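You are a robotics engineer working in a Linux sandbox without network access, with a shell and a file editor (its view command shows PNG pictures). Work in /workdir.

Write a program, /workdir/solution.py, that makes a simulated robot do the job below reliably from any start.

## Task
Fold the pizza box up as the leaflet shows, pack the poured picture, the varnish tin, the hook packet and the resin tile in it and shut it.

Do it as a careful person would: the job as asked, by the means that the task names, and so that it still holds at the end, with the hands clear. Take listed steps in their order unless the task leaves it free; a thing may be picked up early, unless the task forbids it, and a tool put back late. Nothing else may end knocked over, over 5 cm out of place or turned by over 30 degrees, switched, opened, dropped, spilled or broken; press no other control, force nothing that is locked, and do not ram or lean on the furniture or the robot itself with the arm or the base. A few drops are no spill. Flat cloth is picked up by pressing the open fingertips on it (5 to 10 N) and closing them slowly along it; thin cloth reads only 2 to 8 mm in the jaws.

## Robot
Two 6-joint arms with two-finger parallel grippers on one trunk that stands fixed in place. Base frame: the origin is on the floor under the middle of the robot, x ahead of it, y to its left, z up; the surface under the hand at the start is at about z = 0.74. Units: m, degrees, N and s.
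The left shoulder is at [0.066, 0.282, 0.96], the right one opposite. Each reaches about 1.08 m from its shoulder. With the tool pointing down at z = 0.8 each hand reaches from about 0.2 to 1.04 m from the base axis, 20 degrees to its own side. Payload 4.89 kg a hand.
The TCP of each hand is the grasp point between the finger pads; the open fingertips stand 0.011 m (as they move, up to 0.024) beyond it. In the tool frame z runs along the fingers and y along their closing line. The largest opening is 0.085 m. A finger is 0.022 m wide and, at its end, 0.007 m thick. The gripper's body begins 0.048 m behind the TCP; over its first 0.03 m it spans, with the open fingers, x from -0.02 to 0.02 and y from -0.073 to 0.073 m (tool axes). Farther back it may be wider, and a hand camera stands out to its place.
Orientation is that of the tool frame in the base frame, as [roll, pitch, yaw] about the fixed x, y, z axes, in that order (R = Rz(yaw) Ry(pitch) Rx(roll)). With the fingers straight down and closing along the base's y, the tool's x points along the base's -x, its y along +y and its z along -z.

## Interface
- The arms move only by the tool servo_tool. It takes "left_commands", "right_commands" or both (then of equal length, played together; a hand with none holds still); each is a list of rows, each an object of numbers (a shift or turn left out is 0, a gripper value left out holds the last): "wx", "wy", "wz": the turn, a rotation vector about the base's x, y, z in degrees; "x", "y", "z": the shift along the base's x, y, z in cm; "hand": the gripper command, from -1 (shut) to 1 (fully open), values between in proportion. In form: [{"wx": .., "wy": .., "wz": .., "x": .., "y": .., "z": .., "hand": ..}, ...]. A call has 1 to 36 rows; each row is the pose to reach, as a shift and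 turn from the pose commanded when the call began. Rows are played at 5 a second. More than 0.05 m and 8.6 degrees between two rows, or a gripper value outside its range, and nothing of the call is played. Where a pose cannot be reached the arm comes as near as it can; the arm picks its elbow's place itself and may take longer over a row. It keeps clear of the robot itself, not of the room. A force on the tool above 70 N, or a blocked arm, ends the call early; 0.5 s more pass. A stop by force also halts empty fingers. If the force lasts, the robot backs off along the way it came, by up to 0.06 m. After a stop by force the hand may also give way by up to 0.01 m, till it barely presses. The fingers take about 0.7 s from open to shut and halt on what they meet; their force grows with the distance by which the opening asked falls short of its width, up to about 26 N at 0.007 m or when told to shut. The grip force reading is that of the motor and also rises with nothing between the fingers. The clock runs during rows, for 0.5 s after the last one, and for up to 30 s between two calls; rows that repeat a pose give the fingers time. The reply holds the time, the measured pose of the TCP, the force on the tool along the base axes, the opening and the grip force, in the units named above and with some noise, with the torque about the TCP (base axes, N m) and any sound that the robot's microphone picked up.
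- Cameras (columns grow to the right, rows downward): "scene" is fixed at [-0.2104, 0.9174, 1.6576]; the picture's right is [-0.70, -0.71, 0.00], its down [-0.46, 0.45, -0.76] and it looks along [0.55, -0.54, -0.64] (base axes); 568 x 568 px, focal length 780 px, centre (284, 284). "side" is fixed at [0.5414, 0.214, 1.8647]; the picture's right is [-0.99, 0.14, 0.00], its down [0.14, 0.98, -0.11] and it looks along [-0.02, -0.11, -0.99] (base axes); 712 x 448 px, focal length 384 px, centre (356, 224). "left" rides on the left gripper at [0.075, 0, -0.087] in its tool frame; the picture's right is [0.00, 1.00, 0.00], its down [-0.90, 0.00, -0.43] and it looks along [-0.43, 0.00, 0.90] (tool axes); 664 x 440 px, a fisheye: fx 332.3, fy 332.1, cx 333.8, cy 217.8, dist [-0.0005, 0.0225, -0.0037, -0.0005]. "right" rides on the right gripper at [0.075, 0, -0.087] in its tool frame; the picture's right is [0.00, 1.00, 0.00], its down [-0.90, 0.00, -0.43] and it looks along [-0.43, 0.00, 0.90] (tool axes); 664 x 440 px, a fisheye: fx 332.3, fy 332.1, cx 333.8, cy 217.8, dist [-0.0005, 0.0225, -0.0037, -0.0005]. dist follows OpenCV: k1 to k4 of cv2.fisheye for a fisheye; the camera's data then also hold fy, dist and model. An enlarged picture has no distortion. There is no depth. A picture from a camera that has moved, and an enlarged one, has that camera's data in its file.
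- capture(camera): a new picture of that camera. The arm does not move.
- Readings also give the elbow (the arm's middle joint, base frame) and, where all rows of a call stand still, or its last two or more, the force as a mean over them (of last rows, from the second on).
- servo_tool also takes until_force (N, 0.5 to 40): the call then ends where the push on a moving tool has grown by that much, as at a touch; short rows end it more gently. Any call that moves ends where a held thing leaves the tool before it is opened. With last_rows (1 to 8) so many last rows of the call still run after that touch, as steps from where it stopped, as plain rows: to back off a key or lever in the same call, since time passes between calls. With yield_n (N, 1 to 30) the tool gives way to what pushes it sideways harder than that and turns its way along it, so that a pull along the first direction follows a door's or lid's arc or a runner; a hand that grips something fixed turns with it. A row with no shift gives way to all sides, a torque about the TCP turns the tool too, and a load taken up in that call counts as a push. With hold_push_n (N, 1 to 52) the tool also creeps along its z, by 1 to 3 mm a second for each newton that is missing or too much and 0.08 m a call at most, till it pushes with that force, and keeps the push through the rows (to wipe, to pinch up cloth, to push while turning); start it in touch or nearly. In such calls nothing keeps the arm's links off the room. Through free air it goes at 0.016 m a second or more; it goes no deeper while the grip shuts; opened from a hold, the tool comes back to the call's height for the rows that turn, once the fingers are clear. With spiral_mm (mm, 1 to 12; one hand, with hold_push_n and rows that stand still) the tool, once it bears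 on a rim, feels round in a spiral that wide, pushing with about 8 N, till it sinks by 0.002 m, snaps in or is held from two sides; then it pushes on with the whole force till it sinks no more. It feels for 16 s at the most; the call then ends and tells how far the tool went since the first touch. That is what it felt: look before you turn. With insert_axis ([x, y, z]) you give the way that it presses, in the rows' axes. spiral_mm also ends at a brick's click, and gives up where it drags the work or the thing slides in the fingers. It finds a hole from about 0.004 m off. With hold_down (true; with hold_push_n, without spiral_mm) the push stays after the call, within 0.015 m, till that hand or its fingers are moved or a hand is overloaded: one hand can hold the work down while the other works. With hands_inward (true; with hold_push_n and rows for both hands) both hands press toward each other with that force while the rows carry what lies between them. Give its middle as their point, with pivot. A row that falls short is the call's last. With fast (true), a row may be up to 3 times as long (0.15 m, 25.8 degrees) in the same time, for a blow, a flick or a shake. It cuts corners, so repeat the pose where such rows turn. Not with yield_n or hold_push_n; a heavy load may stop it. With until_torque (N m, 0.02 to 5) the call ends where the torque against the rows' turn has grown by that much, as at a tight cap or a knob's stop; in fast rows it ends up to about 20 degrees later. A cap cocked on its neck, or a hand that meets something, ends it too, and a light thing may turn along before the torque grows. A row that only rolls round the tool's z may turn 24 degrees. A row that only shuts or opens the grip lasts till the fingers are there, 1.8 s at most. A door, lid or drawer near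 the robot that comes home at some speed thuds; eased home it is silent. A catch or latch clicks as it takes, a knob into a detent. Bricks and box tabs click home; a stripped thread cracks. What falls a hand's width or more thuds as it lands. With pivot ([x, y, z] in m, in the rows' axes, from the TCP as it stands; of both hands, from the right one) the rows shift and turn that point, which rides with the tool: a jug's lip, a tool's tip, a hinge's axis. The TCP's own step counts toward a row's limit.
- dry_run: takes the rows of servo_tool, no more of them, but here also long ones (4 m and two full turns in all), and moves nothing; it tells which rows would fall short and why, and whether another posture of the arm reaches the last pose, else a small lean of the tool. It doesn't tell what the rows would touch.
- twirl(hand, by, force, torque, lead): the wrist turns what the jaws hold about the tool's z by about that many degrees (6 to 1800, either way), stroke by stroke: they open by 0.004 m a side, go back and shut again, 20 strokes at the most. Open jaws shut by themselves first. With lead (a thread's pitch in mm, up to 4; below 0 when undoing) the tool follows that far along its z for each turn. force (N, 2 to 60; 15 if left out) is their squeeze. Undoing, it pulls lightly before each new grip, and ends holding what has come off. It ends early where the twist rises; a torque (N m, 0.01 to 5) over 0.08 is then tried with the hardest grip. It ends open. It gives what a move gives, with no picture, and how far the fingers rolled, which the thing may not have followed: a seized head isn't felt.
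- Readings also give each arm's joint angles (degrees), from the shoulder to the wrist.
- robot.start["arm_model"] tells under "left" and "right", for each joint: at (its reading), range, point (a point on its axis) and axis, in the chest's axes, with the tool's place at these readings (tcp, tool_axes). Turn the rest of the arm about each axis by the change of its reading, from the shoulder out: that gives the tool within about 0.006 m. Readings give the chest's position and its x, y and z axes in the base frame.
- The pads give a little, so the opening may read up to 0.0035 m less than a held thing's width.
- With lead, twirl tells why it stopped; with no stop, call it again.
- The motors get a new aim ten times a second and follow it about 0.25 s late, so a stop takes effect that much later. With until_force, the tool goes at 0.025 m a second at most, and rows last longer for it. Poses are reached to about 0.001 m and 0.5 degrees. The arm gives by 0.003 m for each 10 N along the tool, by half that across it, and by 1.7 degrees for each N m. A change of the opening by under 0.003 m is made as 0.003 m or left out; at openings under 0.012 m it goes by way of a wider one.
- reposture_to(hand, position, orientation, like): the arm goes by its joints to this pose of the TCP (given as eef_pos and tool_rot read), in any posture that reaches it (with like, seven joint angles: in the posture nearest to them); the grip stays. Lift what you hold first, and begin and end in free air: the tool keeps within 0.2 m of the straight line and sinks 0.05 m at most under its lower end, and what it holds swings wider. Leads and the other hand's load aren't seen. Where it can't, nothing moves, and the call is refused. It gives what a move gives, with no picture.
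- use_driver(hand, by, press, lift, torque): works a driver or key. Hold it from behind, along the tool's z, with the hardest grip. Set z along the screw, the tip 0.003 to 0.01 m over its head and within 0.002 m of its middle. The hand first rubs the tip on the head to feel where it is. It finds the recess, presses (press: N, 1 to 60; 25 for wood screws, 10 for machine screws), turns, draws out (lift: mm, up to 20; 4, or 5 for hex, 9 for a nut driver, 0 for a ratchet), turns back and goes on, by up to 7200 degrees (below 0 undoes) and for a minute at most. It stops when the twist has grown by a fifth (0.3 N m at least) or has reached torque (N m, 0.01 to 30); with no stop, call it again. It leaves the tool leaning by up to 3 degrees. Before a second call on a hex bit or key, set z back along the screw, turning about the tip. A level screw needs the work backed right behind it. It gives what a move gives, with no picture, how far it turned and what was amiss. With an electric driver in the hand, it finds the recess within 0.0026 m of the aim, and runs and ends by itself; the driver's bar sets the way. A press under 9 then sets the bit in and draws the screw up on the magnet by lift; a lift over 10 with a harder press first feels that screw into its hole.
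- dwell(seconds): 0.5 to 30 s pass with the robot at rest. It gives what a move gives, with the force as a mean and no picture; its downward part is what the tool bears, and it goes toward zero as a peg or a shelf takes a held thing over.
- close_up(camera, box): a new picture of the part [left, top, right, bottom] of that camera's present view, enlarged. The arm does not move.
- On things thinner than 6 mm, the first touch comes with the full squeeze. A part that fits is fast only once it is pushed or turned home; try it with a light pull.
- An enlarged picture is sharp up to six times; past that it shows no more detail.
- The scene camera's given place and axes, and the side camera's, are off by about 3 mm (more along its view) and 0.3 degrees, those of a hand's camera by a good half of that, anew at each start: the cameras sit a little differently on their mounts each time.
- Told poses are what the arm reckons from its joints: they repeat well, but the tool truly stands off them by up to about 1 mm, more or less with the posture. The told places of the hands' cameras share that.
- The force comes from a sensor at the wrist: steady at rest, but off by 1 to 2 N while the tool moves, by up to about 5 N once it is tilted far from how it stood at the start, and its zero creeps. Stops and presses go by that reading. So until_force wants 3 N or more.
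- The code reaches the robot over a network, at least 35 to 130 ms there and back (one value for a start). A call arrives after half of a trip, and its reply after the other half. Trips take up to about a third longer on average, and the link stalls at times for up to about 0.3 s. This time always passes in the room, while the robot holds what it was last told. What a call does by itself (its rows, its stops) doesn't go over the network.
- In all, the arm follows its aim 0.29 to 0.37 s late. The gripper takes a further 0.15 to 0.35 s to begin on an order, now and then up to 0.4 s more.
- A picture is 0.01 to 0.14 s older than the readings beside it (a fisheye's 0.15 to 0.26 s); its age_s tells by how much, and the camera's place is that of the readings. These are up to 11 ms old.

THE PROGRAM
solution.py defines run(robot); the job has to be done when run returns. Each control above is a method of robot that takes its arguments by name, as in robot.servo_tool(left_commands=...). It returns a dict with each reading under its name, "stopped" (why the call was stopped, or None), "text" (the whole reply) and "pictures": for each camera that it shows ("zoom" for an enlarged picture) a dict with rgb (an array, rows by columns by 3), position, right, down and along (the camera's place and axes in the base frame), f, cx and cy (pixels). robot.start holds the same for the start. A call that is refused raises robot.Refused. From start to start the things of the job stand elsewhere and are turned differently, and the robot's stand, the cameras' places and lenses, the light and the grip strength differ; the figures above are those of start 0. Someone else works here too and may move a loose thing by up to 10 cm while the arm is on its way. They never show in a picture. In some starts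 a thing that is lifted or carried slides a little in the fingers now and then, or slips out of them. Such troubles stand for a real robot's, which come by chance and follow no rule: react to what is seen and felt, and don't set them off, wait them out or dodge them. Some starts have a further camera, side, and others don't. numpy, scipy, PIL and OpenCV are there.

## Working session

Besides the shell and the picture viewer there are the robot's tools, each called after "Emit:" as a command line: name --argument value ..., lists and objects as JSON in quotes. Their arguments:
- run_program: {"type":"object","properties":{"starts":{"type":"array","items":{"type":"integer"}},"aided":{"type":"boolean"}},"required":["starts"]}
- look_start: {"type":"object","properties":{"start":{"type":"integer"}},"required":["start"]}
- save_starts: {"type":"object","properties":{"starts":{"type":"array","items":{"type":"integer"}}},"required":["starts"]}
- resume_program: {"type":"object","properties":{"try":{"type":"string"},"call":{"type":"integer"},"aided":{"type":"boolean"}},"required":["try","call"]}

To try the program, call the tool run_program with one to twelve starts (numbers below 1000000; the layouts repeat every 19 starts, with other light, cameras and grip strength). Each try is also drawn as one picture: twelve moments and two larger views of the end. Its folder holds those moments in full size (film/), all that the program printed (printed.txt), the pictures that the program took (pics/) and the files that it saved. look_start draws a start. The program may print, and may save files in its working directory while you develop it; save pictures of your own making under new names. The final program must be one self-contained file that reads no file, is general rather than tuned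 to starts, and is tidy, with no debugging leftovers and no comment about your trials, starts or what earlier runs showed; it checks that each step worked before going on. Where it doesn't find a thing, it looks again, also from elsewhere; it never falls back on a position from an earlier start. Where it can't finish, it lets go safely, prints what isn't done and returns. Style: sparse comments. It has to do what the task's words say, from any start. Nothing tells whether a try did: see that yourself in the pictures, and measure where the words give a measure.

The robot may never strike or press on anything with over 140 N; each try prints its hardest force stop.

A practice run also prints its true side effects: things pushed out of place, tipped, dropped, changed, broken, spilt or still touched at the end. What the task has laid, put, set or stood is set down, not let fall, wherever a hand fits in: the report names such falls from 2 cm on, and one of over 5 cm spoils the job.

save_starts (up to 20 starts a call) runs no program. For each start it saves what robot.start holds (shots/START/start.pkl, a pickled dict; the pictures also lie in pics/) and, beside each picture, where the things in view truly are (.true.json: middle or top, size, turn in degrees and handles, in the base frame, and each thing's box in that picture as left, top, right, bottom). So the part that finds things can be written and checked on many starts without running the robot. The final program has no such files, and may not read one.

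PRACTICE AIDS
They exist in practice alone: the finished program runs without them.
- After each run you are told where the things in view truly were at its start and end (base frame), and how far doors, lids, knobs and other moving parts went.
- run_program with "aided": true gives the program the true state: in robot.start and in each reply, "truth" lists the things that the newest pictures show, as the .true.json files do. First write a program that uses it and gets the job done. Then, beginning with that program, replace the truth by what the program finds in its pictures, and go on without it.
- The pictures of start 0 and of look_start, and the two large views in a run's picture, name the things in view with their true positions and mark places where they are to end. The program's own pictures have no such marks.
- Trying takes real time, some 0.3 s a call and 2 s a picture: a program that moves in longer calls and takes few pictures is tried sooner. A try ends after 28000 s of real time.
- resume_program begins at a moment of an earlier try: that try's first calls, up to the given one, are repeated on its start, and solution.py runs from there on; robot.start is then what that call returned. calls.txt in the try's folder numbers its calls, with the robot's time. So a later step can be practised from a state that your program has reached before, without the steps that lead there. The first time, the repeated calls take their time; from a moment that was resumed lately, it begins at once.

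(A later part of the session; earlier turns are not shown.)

```bash
cd /workdir && ls && ls src && cat src/core.py
```

```text
L
__pycache__
geo.py
mk.sh
mont.py
pics
runs
shots
solution.py
src
start0
top.py
util.py
v
core.py
dev.py
e1.py
e10.py
e11.py
e2.py
e3.py
e4.py
e5.py
e6.py
e7.py
e8.py
e9.py
fold.py
s1.py
import re

import numpy as np
import cv2
from scipy.spatial.transform import Rotation as Rot, Slerp

HANDS = ('left', 'right')
UP = np.array([0.0, 0.0, 1.0])


def unit(v):
    v = np.asarray(v, float)
    return v / np.linalg.norm(v)


def rot(axis, deg):
    return Rot.from_rotvec(unit(axis) * np.radians(deg)).as_matrix()


def tool(z, x):
    """Tool axes with the fingers along z and the camera on the side of x."""
    z = unit(z)
    x = unit(np.asarray(x, float) - z * np.dot(x, z))
    return np.column_stack([x, np.cross(z, x), z])


def angle_between(Ra, Rb):
    return np.degrees(Rot.from_matrix(Rb @ Ra.T).magnitude())


class Arms:
    def __init__(self, robot):
        self.robot = robot
        self.last = robot.start
        self.p, self.R, self.g = {}, {}, {}
        for h in HANDS:
            self.sync(h)
            self.g[h] = min(self.last[h + '_grip_width'], 0.085)

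    def pos(self, h):
        return np.array(self.last[h + '_eef_pos'])

    def ori(self, h):
        return Rot.from_euler('xyz', self.last[h + '_tool_rot'], degrees=True).as_matrix()

    def force(self, h):
        return np.array(self.last[h + '_force'])

    def width(self, h):
        return self.last[h + '_grip_width']

    def sync(self, h):
        self.p[h], self.R[h] = self.pos(h), self.ori(h)

    def row(self, h, p, R, g):
        d = (p - self.p[h]) * 100
        w = Rot.from_matrix(R @ self.R[h].T).as_rotvec(degrees=True)
        r = dict(x=d[0], y=d[1], z=d[2], wx=w[0], wy=w[1], wz=w[2])
        if g is not None:
            r['hand'] = np.clip(g / 0.0425 - 1, -1, 1)
        return {k: float(v) for k, v in r.items()}

    def play(self, paths, carrying=False, **kw):
        """paths: {hand: [(position, axes, opening or None), ...]}, all of one length."""
        n = len(next(iter(paths.values())))
        i = 0
        while i < n:
            j = min(i + 36, n)
            for h, path in paths.items():
                while j > i + 1 and any(angle_between(self.R[h], q[1]) > 170 for q in path[i:j]):
                    j -= 1
            args = {h + '_commands': [self.row(h, *q) for q in path[i:j]] for h, path in paths.items()}
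            self.last = self.robot.servo_tool(**args, **kw)
            for h, path in paths.items():
                self.p[h], self.R[h] = path[j - 1][0].copy(), path[j - 1][1].copy()
                for q in path[i:j]:
                    if q[2] is not None:
                        self.g[h] = q[2]
            stop = self.last['stopped']
            if stop:
                for h in paths:
                    self.sync(h)
                row = re.search(r'row (\d+)', stop)
                if carrying or 'left the tool' not in stop or not row:
                    return stop
                j = i + max(1, min(int(row.group(1)), j - i))
                rest = {h: path[min(j, n - 1)] for h, path in paths.items()}
                if self.move(carrying=True, **rest, **kw):
                    return self.last['stopped']
            i = j
        return None

    def move(self, step=0.04, turn=8.0, rest=0, **kw):
        """left=, right=: a waypoint (position, axes, opening) or a list of them; None keeps the value."""
        ways = {}
        for h in HANDS:
            w = kw.pop(h, None)
            if w is None:
                continue
            p, R, pts = self.p[h], self.R[h], []
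            for q in (w if isinstance(w, list) else [w]):
                q = tuple(q) + (None,) * (3 - len(q))
                p = p if q[0] is None else np.asarray(q[0], float)
                R = R if q[1] is None else q[1]
                pts.append((p, R, q[2]))
            ways[h] = pts
        legs = max(len(w) for w in ways.values())
        paths = {h: [] for h in ways}
        at = {h: (self.p[h], self.R[h], self.g[h]) for h in ways}
        for k in range(legs):
            to = {h: w[min(k, len(w) - 1)] for h, w in ways.items()}
            n = max(max(np.linalg.norm(to[h][0] - at[h][0]) / step, angle_between(at[h][1], to[h][1]) / turn) for h in ways)
            n = max(1, int(np.ceil(n - 1e-6)))
            for h in ways:
                (p0, R0, g0), (p1, R1, g1) = at[h], to[h]
                w = Rot.from_matrix(R1 @ R0.T).as_rotvec()
                for t in np.arange(1, n + 1) / n:
                    g = None if g1 is None else g0 + (g1 - g0) * t
                    paths[h].append((p0 + (p1 - p0) * t, Rot.from_rotvec(w * t).as_matrix() @ R0, g))
                at[h] = (p1, R1, g0 if g1 is None else g1)
        for h in paths:
            paths[h] += [paths[h][-1]] * rest
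        return self.play(paths, **kw)

    def grip(self, **widths):
        return self.play({h: [(self.p[h], self.R[h], g)] for h, g in widths.items()})


def project(cam, P):
    d = np.asarray(P, float) - cam['position']
    x, y, z = d @ cam['right'], d @ cam['down'], d @ cam['along']
    if cam.get('model') == 'fisheye':
        r = np.maximum(np.hypot(x, y), 1e-9)
        t = np.arctan2(r, z)
        k = cam['dist']
        s = t * (1 + k[0] * t**2 + k[1] * t**4 + k[2] * t**6 + k[3] * t**8) / r
        s = np.where(t < 1.35, s, 1e5)
    else:
        s = np.where(z > 1e-3, 1 / np.maximum(z, 1e-3), 1e5)
    return np.stack([cam['cx'] + cam['f'] * x * s, cam['cy'] + cam.get('fy', cam['f']) * y * s], -1)
```

```bash
cd /workdir && cat src/fold.py
```

```text
PAD = 0.0062
CARD = 0.003


def tip_length(g):
    return float(np.sqrt(0.05715**2 - (g / 2 - 0.0053)**2) - 0.0326)


def cosd(a):
    return np.cos(np.radians(a))


def sind(a):
    return np.sin(np.radians(a))


class Job:
    def __init__(self, robot):
        self.robot = robot
        self.A = Arms(robot)
        self.table = 0.74
        self.press = (10,)

    def set_frame(self, o, v):
        self.o = np.array([o[0], o[1], self.table])
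        self.v = unit([v[0], v[1], 0])
        self.u = np.cross(self.v, UP)
        self.u *= np.sign(self.u[0])
        self.F, self.L = ('left', 'right') if self.v[1] < 0 else ('right', 'left')

    def at(self, u, v, z=0.0):
        return self.o + self.u * u + self.v * v + UP * z

    def own(self, h):
        return -self.v if h == self.F else self.v

    def pad(self, point, out, tilt, cam, g):
        """Pose that puts the inner edge of the outer fingertip at point, leaning outward by tilt."""
        R = tool(-out * sind(tilt) - UP * cosd(tilt), cam)
        side = np.sign(R[:, 1] @ (out * cosd(tilt) - UP * sind(tilt)))
        return point - R @ [0, side * g / 2, tip_length(g)], R, g

    def tips(self, point, cam, g, z=-UP):
        R = tool(z, cam)
        return point - R[:, 2] * tip_length(g), R, g

    def rise(self, h, z=0.12):
        p = self.A.p[h].copy()
        if p[2] < self.table + z:
            p[2] = self.table + z
            self.A.move(**{h: (p,)})

    def go(self, h, pose, z=0.12):
        """Up, over and down."""
        a, b = self.A.p[h].copy(), pose[0].copy()
        a[2], b[2] = max(a[2], self.table + z), max(b[2], self.table + z)
        self.A.move(**{h: [(a,), (b,) + tuple(pose[1:]), pose]}, rest=1)

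    def park(self, h):
        self.go(h, self.tips(self.at(0, 0.07, 0.2) + self.own(h) * 0.3, self.own(h), 0.04))

    def hold(self, h, u, v, force=45, g=0.04, cam=None):
        A = self.A
        cam = self.own(h) if cam is None else cam
        self.go(h, self.tips(self.at(u, v, 0.009), cam, g))
        A.move(**{h: self.tips(self.at(u, v, 0.0), cam, g)}, step=0.003)
        A.move(**{h: (None,)}, rest=4, hold_push_n=force, hold_down=True)
        f = A.force(h) * [1, 1, 0]
        A.move(**{h: (A.p[h] + f / 4000,)}, rest=2, hold_push_n=force, hold_down=True)
        self.note('hold')

    def release(self, h, z=0.12):
        self.A.sync(h)
        self.rise(h, z)

    def pry(self, h, hinge, out, r, cam, load, top=40):
        """Push the card's edge towards its crease and carry it up by friction."""
        A = self.A
        P = lambda s, z: self.pad(hinge + out * s + UP * z, out, 5, cam, 0.04)
        self.go(h, P(r + 0.007, 0.008), z=0.075)
        arc = [P((r - load) * cosd(t), (r - load) * sind(t)) for t in np.arange(0, top + 0.1, min(4, 0.17 / r))]
        A.move(**{h: [P(r + 0.007, -0.0035), P(r - load, -0.0035), P(r - load, -0.0035)] + arc}, step=0.004, rest=1)
        self.note('pried')
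        A.move(**{h: [P(r * cosd(top) + 0.012, r * sind(top)), P(r + 0.014, 0.012)]}, step=0.02)

    def crease(self, h, hinge, out, r, cam, over=174, g=0.04):
        A = self.A
        P = lambda s, z, a: self.pad(hinge + out * s + UP * z, out, a, cam, g)
        for attempt in range(3):
            self.pry(h, hinge, out, r, cam, 0.009 + 0.003 * attempt)
            A.move(**{h: [P(r + 0.012, 0, 15), P(r - 0.006, 0, 15), P(0.6 * r, 0.005, 30), P(0.45 * r, 0.45 * r, 25)]}, step=0.005, rest=2)
            self.note('under')
            if A.force(h) @ out > 1.5:
                break
            self.rise(h, 0.075)
        rho = r - 0.008
        Q = lambda t: P(rho * cosd(t) + CARD / 2 * sind(t), CARD / 2 + rho * sind(t) - CARD / 2 * cosd(t), np.interp(t, [70, 110], [20, 6]))
        A.move(**{h: [Q(t) for t in np.linspace(70, over, 11)] + [(Q(over)[0] - UP * d,) for d in (0.004, 0.008, 0.011) if over > 170]}, rest=2)
        self.note('over')
        A.last = self.robot.dwell(seconds=6)
        self.note('held')
        A.move(**{h: [Q(t) for t in np.linspace(over - 15, over * 0.46, 6)]}, rest=1)
        self.note('back')
        self.rise(h, 0.09)

    def seat_front(self):
        A, h = self.A, self.F
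        P = lambda z: self.tips(self.at(0, -0.0965 + 0.007, z), -self.u, 0.0)
        self.go(h, P(0.058))
        A.move(**{h: P(0.051)}, step=0.003)
        A.move(**{h: (None,)}, rest=8, hold_push_n=20)
        self.note('seated')
        self.release(h)

    def raise_lid(self):
        A, h = self.A, self.L

        def P(t, g):
            d, n = self.v * cosd(t) + UP * sind(t), -self.v * sind(t) + UP * cosd(t)
            lean = t * 0.6
            z = self.v * sind(lean) - UP * cosd(lean)
            return self.tips(self.at(0, 0.0965, 0.0015) + d * 0.2312 - z * 0.018, -self.u, g, z)
        self.go(h, P(0, 0.04), z=0.09)
        A.grip(**{h: 0.0})
        self.note('flap gripped')
        A.move(**{h: [P(t, 0) for t in np.linspace(0, 60, 10)]}, rest=2)
        self.note('lid 60')
        A.move(**{h: [P(t, 0) for t in np.linspace(55, 35, 4)]}, rest=2)
        A.grip(**{h: 0.04})
        A.move(**{h: (A.p[h] - A.R[h][:, 2] * 0.05,)})
        self.note('lid free')

    def shut(self):
        A, h = self.A, self.L
        P = lambda s, z, a: self.pad(self.at(0, 0.0965 - s, z), self.v, a, -self.u, 0.04)
        B = lambda t: P(-0.205 * cosd(t) - 0.0015 * sind(t), 0.0015 + 0.205 * sind(t) - 0.0015 * cosd(t), np.interp(t, [20, 90], [60, 25]))
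        C = lambda t, back=0.0: P(0.157 * sind(t) - 0.0015 * cosd(t) - back, 0.0496 + 0.157 * cosd(t) + 0.0015 * sind(t), np.interp(t, [0, 80], [25, 8]))
        self.go(h, P(-0.26, 0.05, 60), z=0.22)
        A.move(**{h: [B(t) for t in np.linspace(18, 90, 10)]}, rest=1)
        self.note('lid up')
        A.move(**{h: [C(t) for t in np.linspace(8, 45, 5)]}, rest=1)
        self.note('45')
        self.release(self.F)
        self.go(self.F, self.tips(self.at(0, -0.25, 0.1), -self.v, 0.04))
        for t in (55, 65, 72, 78, 84, 90, 92):
            A.move(**{h: C(t, np.interp(t, [55, 72, 80, 90], [0, 0.005, 0.005, 0]))}, step=0.01, rest=2)
            self.note(f'{t}')
        A.last = self.robot.dwell(seconds=8)
        self.note('pressed')
        A.move(**{h: (A.p[h] + UP * 0.1,)}, step=0.01, rest=3)
        self.note('released')

    def raise_front(self):
        A, h, out, cam = self.A, self.F, -self.v, -self.u
        hinge = self.at(0, -0.0965)
        P = lambda s, z, a: self.pad(hinge - out * s + UP * z, out, a, cam, 0.04)
        self.pry(h, hinge, out, 0.0995, cam, 0.0045, 42)
        self.note('free')
        A.move(**{h: [P(-0.110, 0, 12), P(-0.095, 0, 12), P(-0.089, 0.012, 30), P(-0.086, 0.022, 40)]}, step=0.005, rest=1)
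        self.note('under')
        A.move(**{h: [P(-0.080, 0.032, 48), P(-0.047, 0.044, 48)]}, step=0.008, rest=1)
        self.note('in')
        A.move(**{h: [P(-0.064 * cosd(t) - 0.0015, 0.064 * sind(t), np.interp(t, [45, 90], [48, 18])) for t in np.linspace(50, 95, 7)]}, rest=1)
        self.note('front up')
        A.move(**{h: [P(-0.045, 0.06, 40), P(-0.1, 0.075, 45)]}, rest=1)
        self.note('let go')

    def tuck_front(self):
        A, h, out, cam = self.A, self.F, -self.v, -self.u
        hinge = self.at(0, -0.0965)

        def P(s, z, a, g):
            return self.pad(hinge - out * (s - g * cosd(a)) + UP * (z - g * sind(a)), out, a, cam, g)

        def push(s0, z0, rho, t, a, g=None):
            """The inner finger on a panel that leans inward by t from its crease at (s0, z0)."""
            d, n = np.array([sind(t), cosd(t)]), np.array([cosd(t), -sind(t)])
            across, up = np.array([cosd(a), sind(a)]), np.array([-sind(a), cosd(a)])
            corners = [0 * up, PAD * across, 0.0135 * across + 0.006 * up]
            q = np.array([s0, z0]) + d * rho - n * (CARD / 2 + max(c @ n for c in corners))
            return P(q[0], q[1], a, (q[0] + np.interp(t, [140, 175], [0.004, CARD / 2])) / cosd(a) if g is None else g)
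        self.go(h, P(-0.105, 0.055, 45, 0.042), z=0.09)
        A.move(**{h: [push(0, 0.0015, 0.08, t, 45, 0.042) for t in np.linspace(-45, 0, 8)]}, step=0.012, rest=1)
        self.note('up')
        for lo, hi in ((15, 45), (55, 85)):
            A.move(**{h: [push(0.003, 0.0496, 0.032, t, np.interp(t, [15, 85], [45, 25]), 0.042) for t in np.linspace(lo, hi, 4)]}, rest=1)
            self.note(f'{hi}')
        for lo, hi in ((90, 105), (110, 120), (125, 150), (155, 180)):
            A.move(**{h: [push(0.0067, 0.0496, np.interp(t, [90, 120, 165], [0.03, 0.032, 0.04]), t, np.interp(t, [90, 160], [25, 0])) for t in np.linspace(lo, hi, 5)]}, rest=3)
            self.note(f'{hi}')
        A.grip(**{h: 0.0})
        A.move(**{h: (None,)}, rest=3)
        self.note('squeezed')
        A.grip(**{h: 0.03})
        self.rise(h)
        self.note('front done')

    def ear(self, h, side, end, over=148, wait=5):
        """Straddle an ear with the fingers and turn it about its crease."""
        A = self.A
        hinge = self.at(side * 0.0915, end * 0.0932, 0.024)
        flip = 1 if side > 0 else -1

        def P(t, g=0.006):
            d = self.v * end * cosd(t) - self.u * side * sind(t)
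            return self.tips(hinge + d * 0.041, d * flip, g)
        self.go(h, P(-30, 0.06), z=0.09)
        A.move(**{h: P(-20)}, turn=3, rest=3)
        self.note('ear in')
        A.move(**{h: [P(t) for t in np.linspace(-20, over, 23)]}, rest=2)
        A.last = self.robot.dwell(seconds=wait)
        self.note('ear over')
        A.move(**{h: [P(t) for t in np.linspace(over - 8, 85, 9)] + [P(85, 0.03)]}, rest=3)
        self.rise(h, 0.09)
        self.note('ear')

    def drag(self, o, v, depth=0.001):
        A = self.A
        spots = {self.F: -0.04, self.L: 0.24}
        pose = lambda h, z: self.tips(self.at(0, spots[h], z), self.own(h), 0.04)
        A.move(**{h: [pose(h, 0.1), pose(h, 0.008)] for h in HANDS}, rest=1)
        A.move(**{h: pose(h, -depth) for h in HANDS}, step=0.003, rest=1)
        self.note('drag0')
        o0, v0 = self.o, self.v
        ways = {h: [] for h in HANDS}
        for t in np.linspace(0, 1, 7)[1:]:
            self.set_frame(o0 + (o - o0) * t, v0 + (v - v0) * t)
            for h in HANDS:
                ways[h].append(pose(h, -depth))
        A.move(**ways, step=0.012, rest=1)
        self.note('drag1')
        A.move(**{h: pose(h, 0.1) for h in HANDS})
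```

```bash
cd /workdir && cat src/e6.py && echo ------- && cat src/e7.py && echo ------- && cat src/e11.py && echo ------ && cat src/s1.py && echo ------ && cat src/dev.py && cat mk.sh L mont.py
```

```text
def run(robot):
    J = Job(robot); A=J.A
    J.locate(True)
    F,L=J.F,J.L
    J.hold(L,0,0.065,50); J.locate()
    J.press=(1,4,10,25)
    J.crease(F,J.at(-0.0915,-0.05),-J.u,0.047,-J.v); J.locate()
    J.go(F,J.tips(J.at(0.1,-0.08,0.1),-J.v,0.04))
    J.press=(15,)
    J.crease(F,J.at(0.0915,-0.05),J.u,0.047,-J.v); J.locate()
    J.rise(F)
    J.release(L)
    J.hold(L,0,0.25,25); J.locate()
    J.ear(F,1,-1,148,3); J.ear(F,-1,-1,148,15)
    J.release(L)
    J.hold(F,0,-0.16,25); J.locate()
    J.ear(L,1,1,142,5); J.ear(L,-1,1,148,8)
    J.release(F)
    J.hold(L,0,0.055,35); J.locate()
    J.raise_front(); J.locate()
    J.tuck_front()
    J.release(L); J.park(L); J.park(F)
    zoom_at(robot,'scene',J.at(0,0,0.02),90)
-------

HIDE=('lfe','rfe')
def run(robot):
    J = Job(robot); A=J.A
    J.locate(True)
    F,L=J.F,J.L
    J.go(L,J.tips(J.at(0,0.33,0.12),J.v,0.04))
    J.seat_front()
    J.hold(F,0,0.17,50); J.locate()
    J.crease(L,J.at(-0.087,0.285),-J.u,0.039,J.v); J.locate()
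    J.crease(L,J.at(0.087,0.285),J.u,0.039,J.v); J.locate()
    J.go(L,J.tips(J.at(-0.05,0.38,0.1),-J.u,0.04))
    J.release(F)
    J.hold(F,0.04,0.175,50); J.locate()
    J.crease(L,J.at(-0.05,0.3277),J.v,0.038,-J.u); J.locate()
    J.release(F)
    J.hold(F,0,-0.05,30); J.locate()
    J.raise_lid(); J.locate()
    J.shut()
    J.rise(L,0.3)
    zoom_at(robot,'scene',J.at(0,0,0.02),110)
-------

HIDE=('lfe','rfe','iw','wt','fw','ls','rs')
def lift(self, rest=60):
    A, h = self.A, self.L
    def P(t, g):
        d = self.v * cosd(t) + UP * sind(t)
        lean = t + rest - 90
        z = self.v * sind(lean) - UP * cosd(lean)
        return self.tips(self.at(0, 0.0965, 0.0015) + d * 0.2312 - z * 0.02, -self.u, g, z)
    a = P(0, 0.04)
    self.go(h, (a[0] - a[1][:, 2] * 0.04,) + a[1:], z=0.09)
    A.move(**{h: a}, step=0.02, rest=1)
    A.grip(**{h: 0.0})
    self.note('flap gripped')
    A.move(**{h: [P(t, 0) for t in np.linspace(0, 65, 10)]}, rest=12)
    self.note('lid 65')
    A.move(**{h: [P(t, 0) for t in np.linspace(60, 22, 5)]}, rest=2)
    A.grip(**{h: 0.04})
    A.move(**{h: (A.p[h] - A.R[h][:, 2] * 0.05,)})
    self.note('lid free')

def behind(self, phi, r, lean, g):
    """The forward finger on the outside of the lid; phi counts from lying flat, r from the lid's crease."""
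    wall = min(phi, 90)
    d, n = np.array([-cosd(phi), sind(phi)]), np.array([-sind(phi), -cosd(phi)])
    e, z = np.array([cosd(lean), sind(lean)]), np.array([sind(lean), -cosd(lean)])
    c = min([g / 2 * e, (g / 2 + PAD) * e, (g / 2 + 0.0135) * e - 0.006 * z], key=lambda c: c @ n)
    s, up = np.array([-0.0481 * cosd(wall), 0.0015 + 0.0481 * sind(wall)]) + d * r + n * CARD / 2 - c
    return self.tips(self.at(0, 0.0965 - s, up), -self.u, g, -self.v * z[0] + UP * z[1])

def front(self, v, z, lean):
    """The shut fingers, leaning outward, with their inner corner at (v, z)."""
    p, R, g = self.tips(self.at(0, v, z), -self.v, 0.0, self.v * sind(lean) - UP * cosd(lean))
    return p + R[:, 0] * 0.011, R, g

def stand(self):
    A, h = self.A, self.L
    B = lambda *a: behind(self, *a)
    self.go(h, self.tips(self.at(0, 0.37, 0.02), -self.u, 0, -self.v * sind(60) - UP * cosd(60)), z=0.2)
    A.move(**{h: [B(phi, 0.165, 60, 0) for phi in np.linspace(10, 92, 10)]}, rest=15)
    self.note('upright')
    A.move(**{h: [B(phi, 0.165, 60, 0) for phi in np.linspace(85, 15, 7)]}, rest=3)
    self.note('stood')

def shut(self):
    A, F, L = self.A, self.F, self.L
    B = lambda *a: behind(self, *a)
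    self.go(F, front(self, -0.078, 0.08, 50))
    A.move(**{F: front(self, -0.080, 0.062, 50)}, step=0.003, rest=2)
    self.note('brace')
    A.move(**{L: [B(phi, 0.165, np.interp(phi, [60, 130], [60, 45]), 0) for phi in np.linspace(25, 135, 12)]}, rest=1)
    self.note('135')
    A.move(**{L: [B(140, 0.12, 40, 0.04), B(145, 0.085, 38, 0.085), B(150, 0.08, 34, 0.085)]}, step=0.015, rest=1)
    self.note('150')
    A.move(**{F: [(A.p[F] + UP * 0.008,), front(self, -0.125, 0.078, 50), front(self, -0.125, 0.075, 25)]}, step=0.02)
    self.note('F off')
    def both(phi):
        r = 0.08
        for _ in range(4):
            lean = np.degrees(np.arcsin((0.0511 + r * sind(phi) - 0.036) / 0.085))
            r = (0.085 * cosd(lean) - 0.002) / -cosd(phi)
        return B(phi, r, lean, 0.085)
    A.move(**{L: [both(160), both(165)]}, step=0.01, rest=2)
    self.note('165')
    for v in (-0.1, -0.09, -0.081):
        A.move(**{F: front(self, v, 0.074, 25)}, step=0.005, rest=2)
        self.note(f'push {v}')
    for phi, z in ((168, 0.066), (171.5, 0.059)):
        A.move(**{F: front(self, -0.082, z, 25), L: both(phi)}, step=0.003, rest=2)
        self.note(f'down {phi}')
    A.move(**{F: [front(self, -0.1, 0.065, 25), front(self, -0.1, 0.1, 25), front(self, -0.06, 0.1, 10)]}, step=0.015, rest=1)
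    self.note('F away')
    for z in (0.06, 0.052, 0.049):
        A.move(**{F: front(self, -0.06, z, 10)}, step=0.005, rest=2)
        self.note(f'home {z}')
    A.move(**{L: (A.p[L] + UP * 0.1 + self.v * 0.03,)}, step=0.01)
    A.last = self.robot.dwell(seconds=6)
    self.note('pressed')
    A.move(**{F: (A.p[F] + UP * 0.15,)}, step=0.01, rest=3)
    self.note('released')
    for _ in range(2):
        A.last = self.robot.dwell(seconds=15)
        self.note('later')

def run(robot):
    J = Job(robot); A=J.A
    J.locate(True)
    F,L=J.F,J.L
    J.crease(L,J.at(-0.05,0.3277),J.v,0.038,-J.u,over=104); J.locate()
    J.release(F)
    J.hold(F,0,-0.03,30); J.locate()
    lift(J); J.locate()
    stand(J); J.release(F); J.locate()
    shut(J)
    J.go(J.F,J.tips(J.at(0,-0.25,0.3),-J.v,0.04))
    zoom_at(robot,'scene',J.at(0,0,0.02),90)
------
import pickle
def pinkness(rgb):
    r, g, b = np.moveaxis(rgb.astype(np.float32) + 5, -1, 0)
    return (r > 1.25 * g) & (b > 1.05 * g) & (r > 1.05 * b)
def sample(cam,P):
    u=project(cam,P).astype(np.float32)
    h,w=cam['rgb'].shape[:2]
    ok=(u[...,0]>=0)&(u[...,0]<=w-1)&(u[...,1]>=0)&(u[...,1]<=h-1)
    return cv2.remap(cam['rgb'],u[...,0]-0.5,u[...,1]-0.5,cv2.INTER_LINEAR),ok
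def run(robot):
    J = Job(robot); A=J.A
    data=[]
    def snap(tag):
        for h in HANDS:
            r=robot.capture(camera=h)
            c=dict(r['pictures'][h]); 
            data.append(dict(tag=tag,hand=h,cam=c,truth=r['truth'],p={k:A.pos(k) for k in HANDS},R={k:A.ori(k) for k in HANDS},g={k:A.width(k) for k in HANDS}))
    R=tool(-UP,[-1,0,0])
    A.move(left=([0.5,0.27,1.08],R),right=([0.5,-0.27,1.08],R),rest=2); snap('v1')
    xs=np.arange(0.3,0.7,0.002)
    X,Y=np.meshgrid(xs,np.arange(-0.6,0.6,0.004),indexing='ij')
    n=0
    for d in data:
        im,ok=sample(d['cam'],np.stack([X,Y,0*X+0.74],-1)); n=n+(pinkness(im)&ok).sum(1)
    edge=xs[np.argmax(np.convolve(n,np.ones(5),'same'))]-0.007
    print('edge',edge)
    A.move(left=([edge+0.27,0.27,1.08],R),right=([edge+0.27,-0.27,1.08],R),rest=2); snap('v2')
    T={}
    for d in data: T.update(truth(d))
    A.last=dict(A.last,truth=list(T.values())); J.locate()
    sp={J.F:-0.06,J.L:0.24}
    for tag,cam,du,dv in (('own',lambda h:J.own(h),0,-0.01),('u',lambda h:-J.u,-0.015,0),('other',lambda h:-J.own(h),0,0.02)):
        A.move(**{h:J.tips(J.at(du,sp[h],0.14)+J.own(h)*dv,cam(h),0.085) for h in HANDS},rest=2); snap(tag); J.note(tag)
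    for d in data: d['cam']['rgb']=cv2.imencode('.png',d['cam']['rgb'])[1]
    pickle.dump(data,open('data.pkl','wb'))
------


def truth(r):
    return {t['name'].replace('pizza box ', ''): t for t in r.get('truth', [])}


def angles(r):
    return ' '.join(f"{n}={t['now']:.0f}" for n, t in sorted(truth(r).items()) if 'now' in t)


def true_frame(r):
    T = truth(r)
    c = np.array(T['pizza box']['centre'])
    a = np.radians(T['pizza box']['yaw'])
    for n in ('lid flap', 'lid'):
        if n in T and abs(T[n]['now']) < 1 and abs(T[n]['centre'][2] - 0.741) < 0.002 and T['pizza box'].get('tilt', 0) < 1:
            v = np.array(T[n]['centre']) - c
            a2 = np.arctan2(v[1], v[0]) - np.pi / 2
            if abs((a2 - a + np.pi) % (2 * np.pi) - np.pi) < 0.02:
                a = a2
                break
    return np.array([c[0], c[1], 0.74]), rot(UP, np.degrees(a))


def log(*a):
    with open('log.txt', 'a') as f:
        print(*a, file=f)


def fmt(v, k=1, d=1):
    return '[' + ' '.join(f'{x * k:.{d}f}' for x in v) + ']'


def show(A, o, B, tag='', hands=HANDS):
    s = ' | '.join(f"{h[0]} {fmt(B.T @ (A.pos(h) - o), 1000)} f{fmt(B.T @ A.force(h))} w{A.width(h) * 1000:.0f}" for h in hands)
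    T = truth(A.last)
    b = T.get('pizza box')
    extra = [l[:110] for l in A.last['text'].split('\n') if (':' not in l or any(k in l for k in ('sound', 'reach', 'stop', 'click', 'short', 'heard'))) and 'so far' not in l]
    short = lambda n: ''.join(w[0] for w in n.split()) if n != 'lid' else 'lid'
    log(f"{A.last.get('clock')} {tag} {s}", ' '.join(f"{short(n)}={t['now']:.0f}" for n, t in sorted(T.items()) if 'now' in t and abs(t['now']) > 0.6 and short(n) not in HIDE),
        '' if b is None else f"box{fmt(B.T @ (np.array(b['centre']) - o), 1000, 0)} y{b['yaw']:.0f} t{b['tilt']}", extra if extra else '')


def zoom_at(robot, camera, P, half=55):
    cam = robot.capture(camera=camera)['pictures'][camera]
    u = project(cam, P)
    h, w = cam['rgb'].shape[:2]
    a, b = half, half * h / w
    x, y = np.clip(u[0], a, w - a), np.clip(u[1], b, h - b)
    return robot.close_up(camera=camera, box=[int(x - a), int(y - b), int(x + a), int(y + b)])


def dev_note(self, tag=''):
    A = self.A
    B = np.column_stack([self.u, self.v, UP])
    show(A, self.o, B, tag)


def dev_locate(self, snap=False):
    if snap or 'pizza box' not in truth(self.A.last):
        self.A.last = dict(self.A.last, truth=self.robot.capture(camera='side')['truth'])
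    o, B = true_frame(self.A.last)
    T = truth(self.A.last)
    v = B[:, 1]
    vs = [np.cross(t['axis'], UP) for t in T.values() if 'axis' in t and abs(np.dot(t['axis'], v)) < 0.1 and abs(t['axis'][2]) < 0.05]
    for n in ('lid', 'lid flap'):
        if n in T and T[n]['pivot'][2] < 0.745:
            d = np.array(T[n]['pivot']) - o
            v = unit(d * [1, 1, 0])
    self.set_frame(o, v)


HIDE = ()
EDGES = {16: 0.445, 17: 0.465, 2: 0.575}


Job.note = dev_note
Job.locate = dev_locate
#!/bin/bash
cd /workdir; cat src/core.py src/fold.py src/dev.py "$@" > solution.py; python3 -m py_compile solution.py
#!/bin/bash
d=$(ls -d /workdir/runs/* | tail -1); echo $d; cat $d/log.txt
import sys,glob
from PIL import Image
# usage: mont.py cols width files...
cols,w=int(sys.argv[1]),int(sys.argv[2]); fs=sys.argv[3:]
ims=[Image.open(f).convert('RGB') for f in fs]
h=max(int(i.size[1]*w/i.size[0]) for i in ims)
rows=(len(ims)+cols-1)//cols
M=Image.new('RGB',(w*cols,h*rows))
for i,im in enumerate(ims): M.paste(im.resize((w,int(im.size[1]*w/im.size[0])),Image.LANCZOS),((i%cols)*w,(i//cols)*h))
M.save('/workdir/v/m.jpg',quality=88)
```

```bash
cd /workdir && cat util.py top.py | head -80; ls runs | tail -12; cat > ds.py <<'E'
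import pickle,cv2,glob,numpy as np
def load(run):
    d=pickle.load(open(run+'/data.pkl','rb'))
    for e in d:
        e['cam']['rgb']=cv2.imdecode(e['cam']['rgb'],cv2.IMREAD_COLOR)
    return d
def save(im,name): cv2.imwrite('/workdir/v/'+name,im[...,::-1])
E
python3 -c "
from ds import *
for s in (0,13):
    d=load(f'runs/032_start{s}')
    rows=[np.hstack([d[i]['cam']['rgb'],d[i+1]['cam']['rgb']]) for i in range(0,10,2)]
    save(np.vstack(rows[:4]),f'sv{s}.jpg')
print(d[0]['cam'].keys()); 
import json; print(json.dumps(d[2]['truth'])[:3000])
"
```

```text
import json,glob,numpy as np,cv2,sys,os
sys.path.insert(0,'/workdir/src')
from core import *
from PIL import Image
def loadcam(p):
    c=json.load(open(p[:-4]+'.json'))
    c={k:(np.array(v) if k in('position','right','down','along') else v) for k,v in c.items()}
    c['rgb']=np.array(Image.open(p).convert('RGB'))
    return c
def sample(cam,P):
    u=project(cam,P).astype(np.float32)
    h,w=cam['rgb'].shape[:2]
    ok=(u[...,0]>=0)&(u[...,0]<=w-1)&(u[...,1]>=0)&(u[...,1]<=h-1)
    return cv2.remap(cam['rgb'],u[...,0]-0.5,u[...,1]-0.5,cv2.INTER_LINEAR),ok
from util import *
import pickle
X,Y=np.meshgrid(np.arange(1.35,0.3,-0.004),np.arange(0.75,-0.75,-0.004),indexing='ij')
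P=np.stack([X,Y,0*X+0.742],-1)
tiles=[]
for s in range(19):
    d=pickle.load(open(f'shots/{s}/start.pkl','rb'))['pictures']
    M=np.zeros(P.shape,np.uint8)
    for c in ('scene','side'):
        im,ok=sample(d[c],P); M[ok]=im[ok]
    for x in (0.4,0.6,0.8,1.0):
        cv2.line(M,(0,int((1.35-x)/0.004)),(375,int((1.35-x)/0.004)),(0,255,255),1)
    cv2.line(M,(187,0),(187,262),(0,255,255),1)
    cv2.putText(M,str(s),(5,25),0,0.9,(255,0,0),2)
    tiles.append(M)
tiles.append(tiles[0]*0)
Image.fromarray(np.vstack([np.hstack(tiles[i*4:i*4+4]) for i in range(5)])).save('v/m.jpg',quality=88)
028_start16
029_start16
030_start16
031_start16
032_start0
032_start13
032_start15
032_start18
032_start21
032_start3
032_start31
032_start8
dict_keys(['position', 'right', 'down', 'along', 'f', 'cx', 'cy', 'fy', 'dist', 'model', 'age_s', 'rgb'])
[{"name": "pizza box", "centre": [0.809, 0.137, 0.741], "size": [0.183, 0.193, 0.003], "yaw": 178.0, "tilt": 0, "foot_top_z": [0.74, 0.743]}, {"name": "poured picture", "centre": [0.971, 0.376, 0.748], "size": [0.05, 0.14, 0.017], "yaw": -167.0, "tilt": 0, "foot_top_z": [0.74, 0.757]}, {"name": "pizza box inside", "top": [0.808, 0.135, 0.743], "size": [0.156, 0.156], "yaw": 178.0}, {"name": "varnish tin", "centre": [0.608, 0.026, 0.749], "size": [0.046, 0.046, 0.018], "yaw": 155.0, "tilt": 0, "foot_top_z": [0.74, 0.758]}, {"name": "hook packet", "centre": [0.601, -0.324, 0.749], "size": [0.06, 0.04, 0.018], "yaw": -146.0, "tilt": 0, "foot_top_z": [0.74, 0.758]}, {"name": "resin tile", "centre": [0.833, -0.429, 0.748], "size": [0.042, 0.042, 0.016], "yaw": -16.0, "tilt": 0, "foot_top_z": [0.74, 0.756]}, {"name": "pizza box front wall", "centre": [0.813, 0.257, 0.741], "moves": "turns", "axis": [1.0, -0.04, 0.0], "pivot": [0.812, 0.233, 0.741], "now":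 -0.0, "shut_open": [90.0, 0.0]}, {"name": "pizza box wall top", "centre": [0.814, 0.285, 0.741], "moves": "turns", "axis": [1.0, -0.04, 0.0], "pivot": [0.814, 0.281, 0.741], "now": -0.0, "shut_open": [90.0, 0.0]}, {"name": "pizza box inner wall", "centre": [0.815, 0.312, 0.741], "handles": [[0.815, 0.327, 0.741]], "moves": "turns", "axis": [1.0, -0.04, 0.0], "pivot": [0.814, 0.288, 0.741], "now": 0.0, "shut_open": [90.0, 0.0]}, {"name": "pizza box lid flap", "centre": [0.796, -0.21, 0.741], "handles": [[0.796, -0.223, 0.741]], "moves": "turns", "axis": [-1.0, 0.04, 0.0], "pivot": [0.797, -0.191, 0.741], "now": 0.0, "shut_open": [90.0, 0.0]}, {"name": "pizza box right front ear", "centre": [0.697, 0.263, 0.741], "handles": [[0.703, 0.286, 0.741]], "moves": "turns", "axis": [1.0, -0.04, 0.0], "pivot": [0.696, 0.234, 0.741], "now": -0.0, "shut_open": [90.0, 0.0]}, {"name": "pizza box left front ear", "centre": [0.928, 0.255, 0.741], "handles": [[0.919, 0.278, 0.741]], "moves": "turns", "axis": [1.0, -0.04, 0.0], "pivot": [0.928, 0.226, 0.741], "now": -0.0, "shut_open": [90.0, 0.0]}, {"name": "pizza box right side", "centre": [0.693, 0.141, 0.741], "moves": "turns", "axis": [0.04, 1.0, 0.0], "pivot": [0.717, 0.14, 0.741], "now": 0.0, "shut_open": [90.0, 0.0]}, {"name": "pizza box lid", "centre": [0.8, -0.099, 0.741], "moves": "turns", "axis": [-1.0, 0.04, 0.0], "pivot": [0.803, -0.008, 0.741], "now": 0.0, "shut_open": [90.0, 0.0]}, {"name": "pizza box left side", "centre": [0.924, 0.133, 0.741], "moves": "turns", "axis": [-0.04, -1.0, 0.0], "pivot": [0.9, 0.133, 0.741], "now": 0.0, "shut_open": [90.0, 0.0]}, {"name": "pizza box right lid wing", "centre": [0.694, -0.099, 0.741], "handles": [[0.681, -0.109, 0.741]], "moves": "turns", "axis": [0.04, 1.0, 0.0], "pivot": [0.713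, -0.096, 0.741], "now": 0.0, "shut_open": [90.0, 0.0]}]
```

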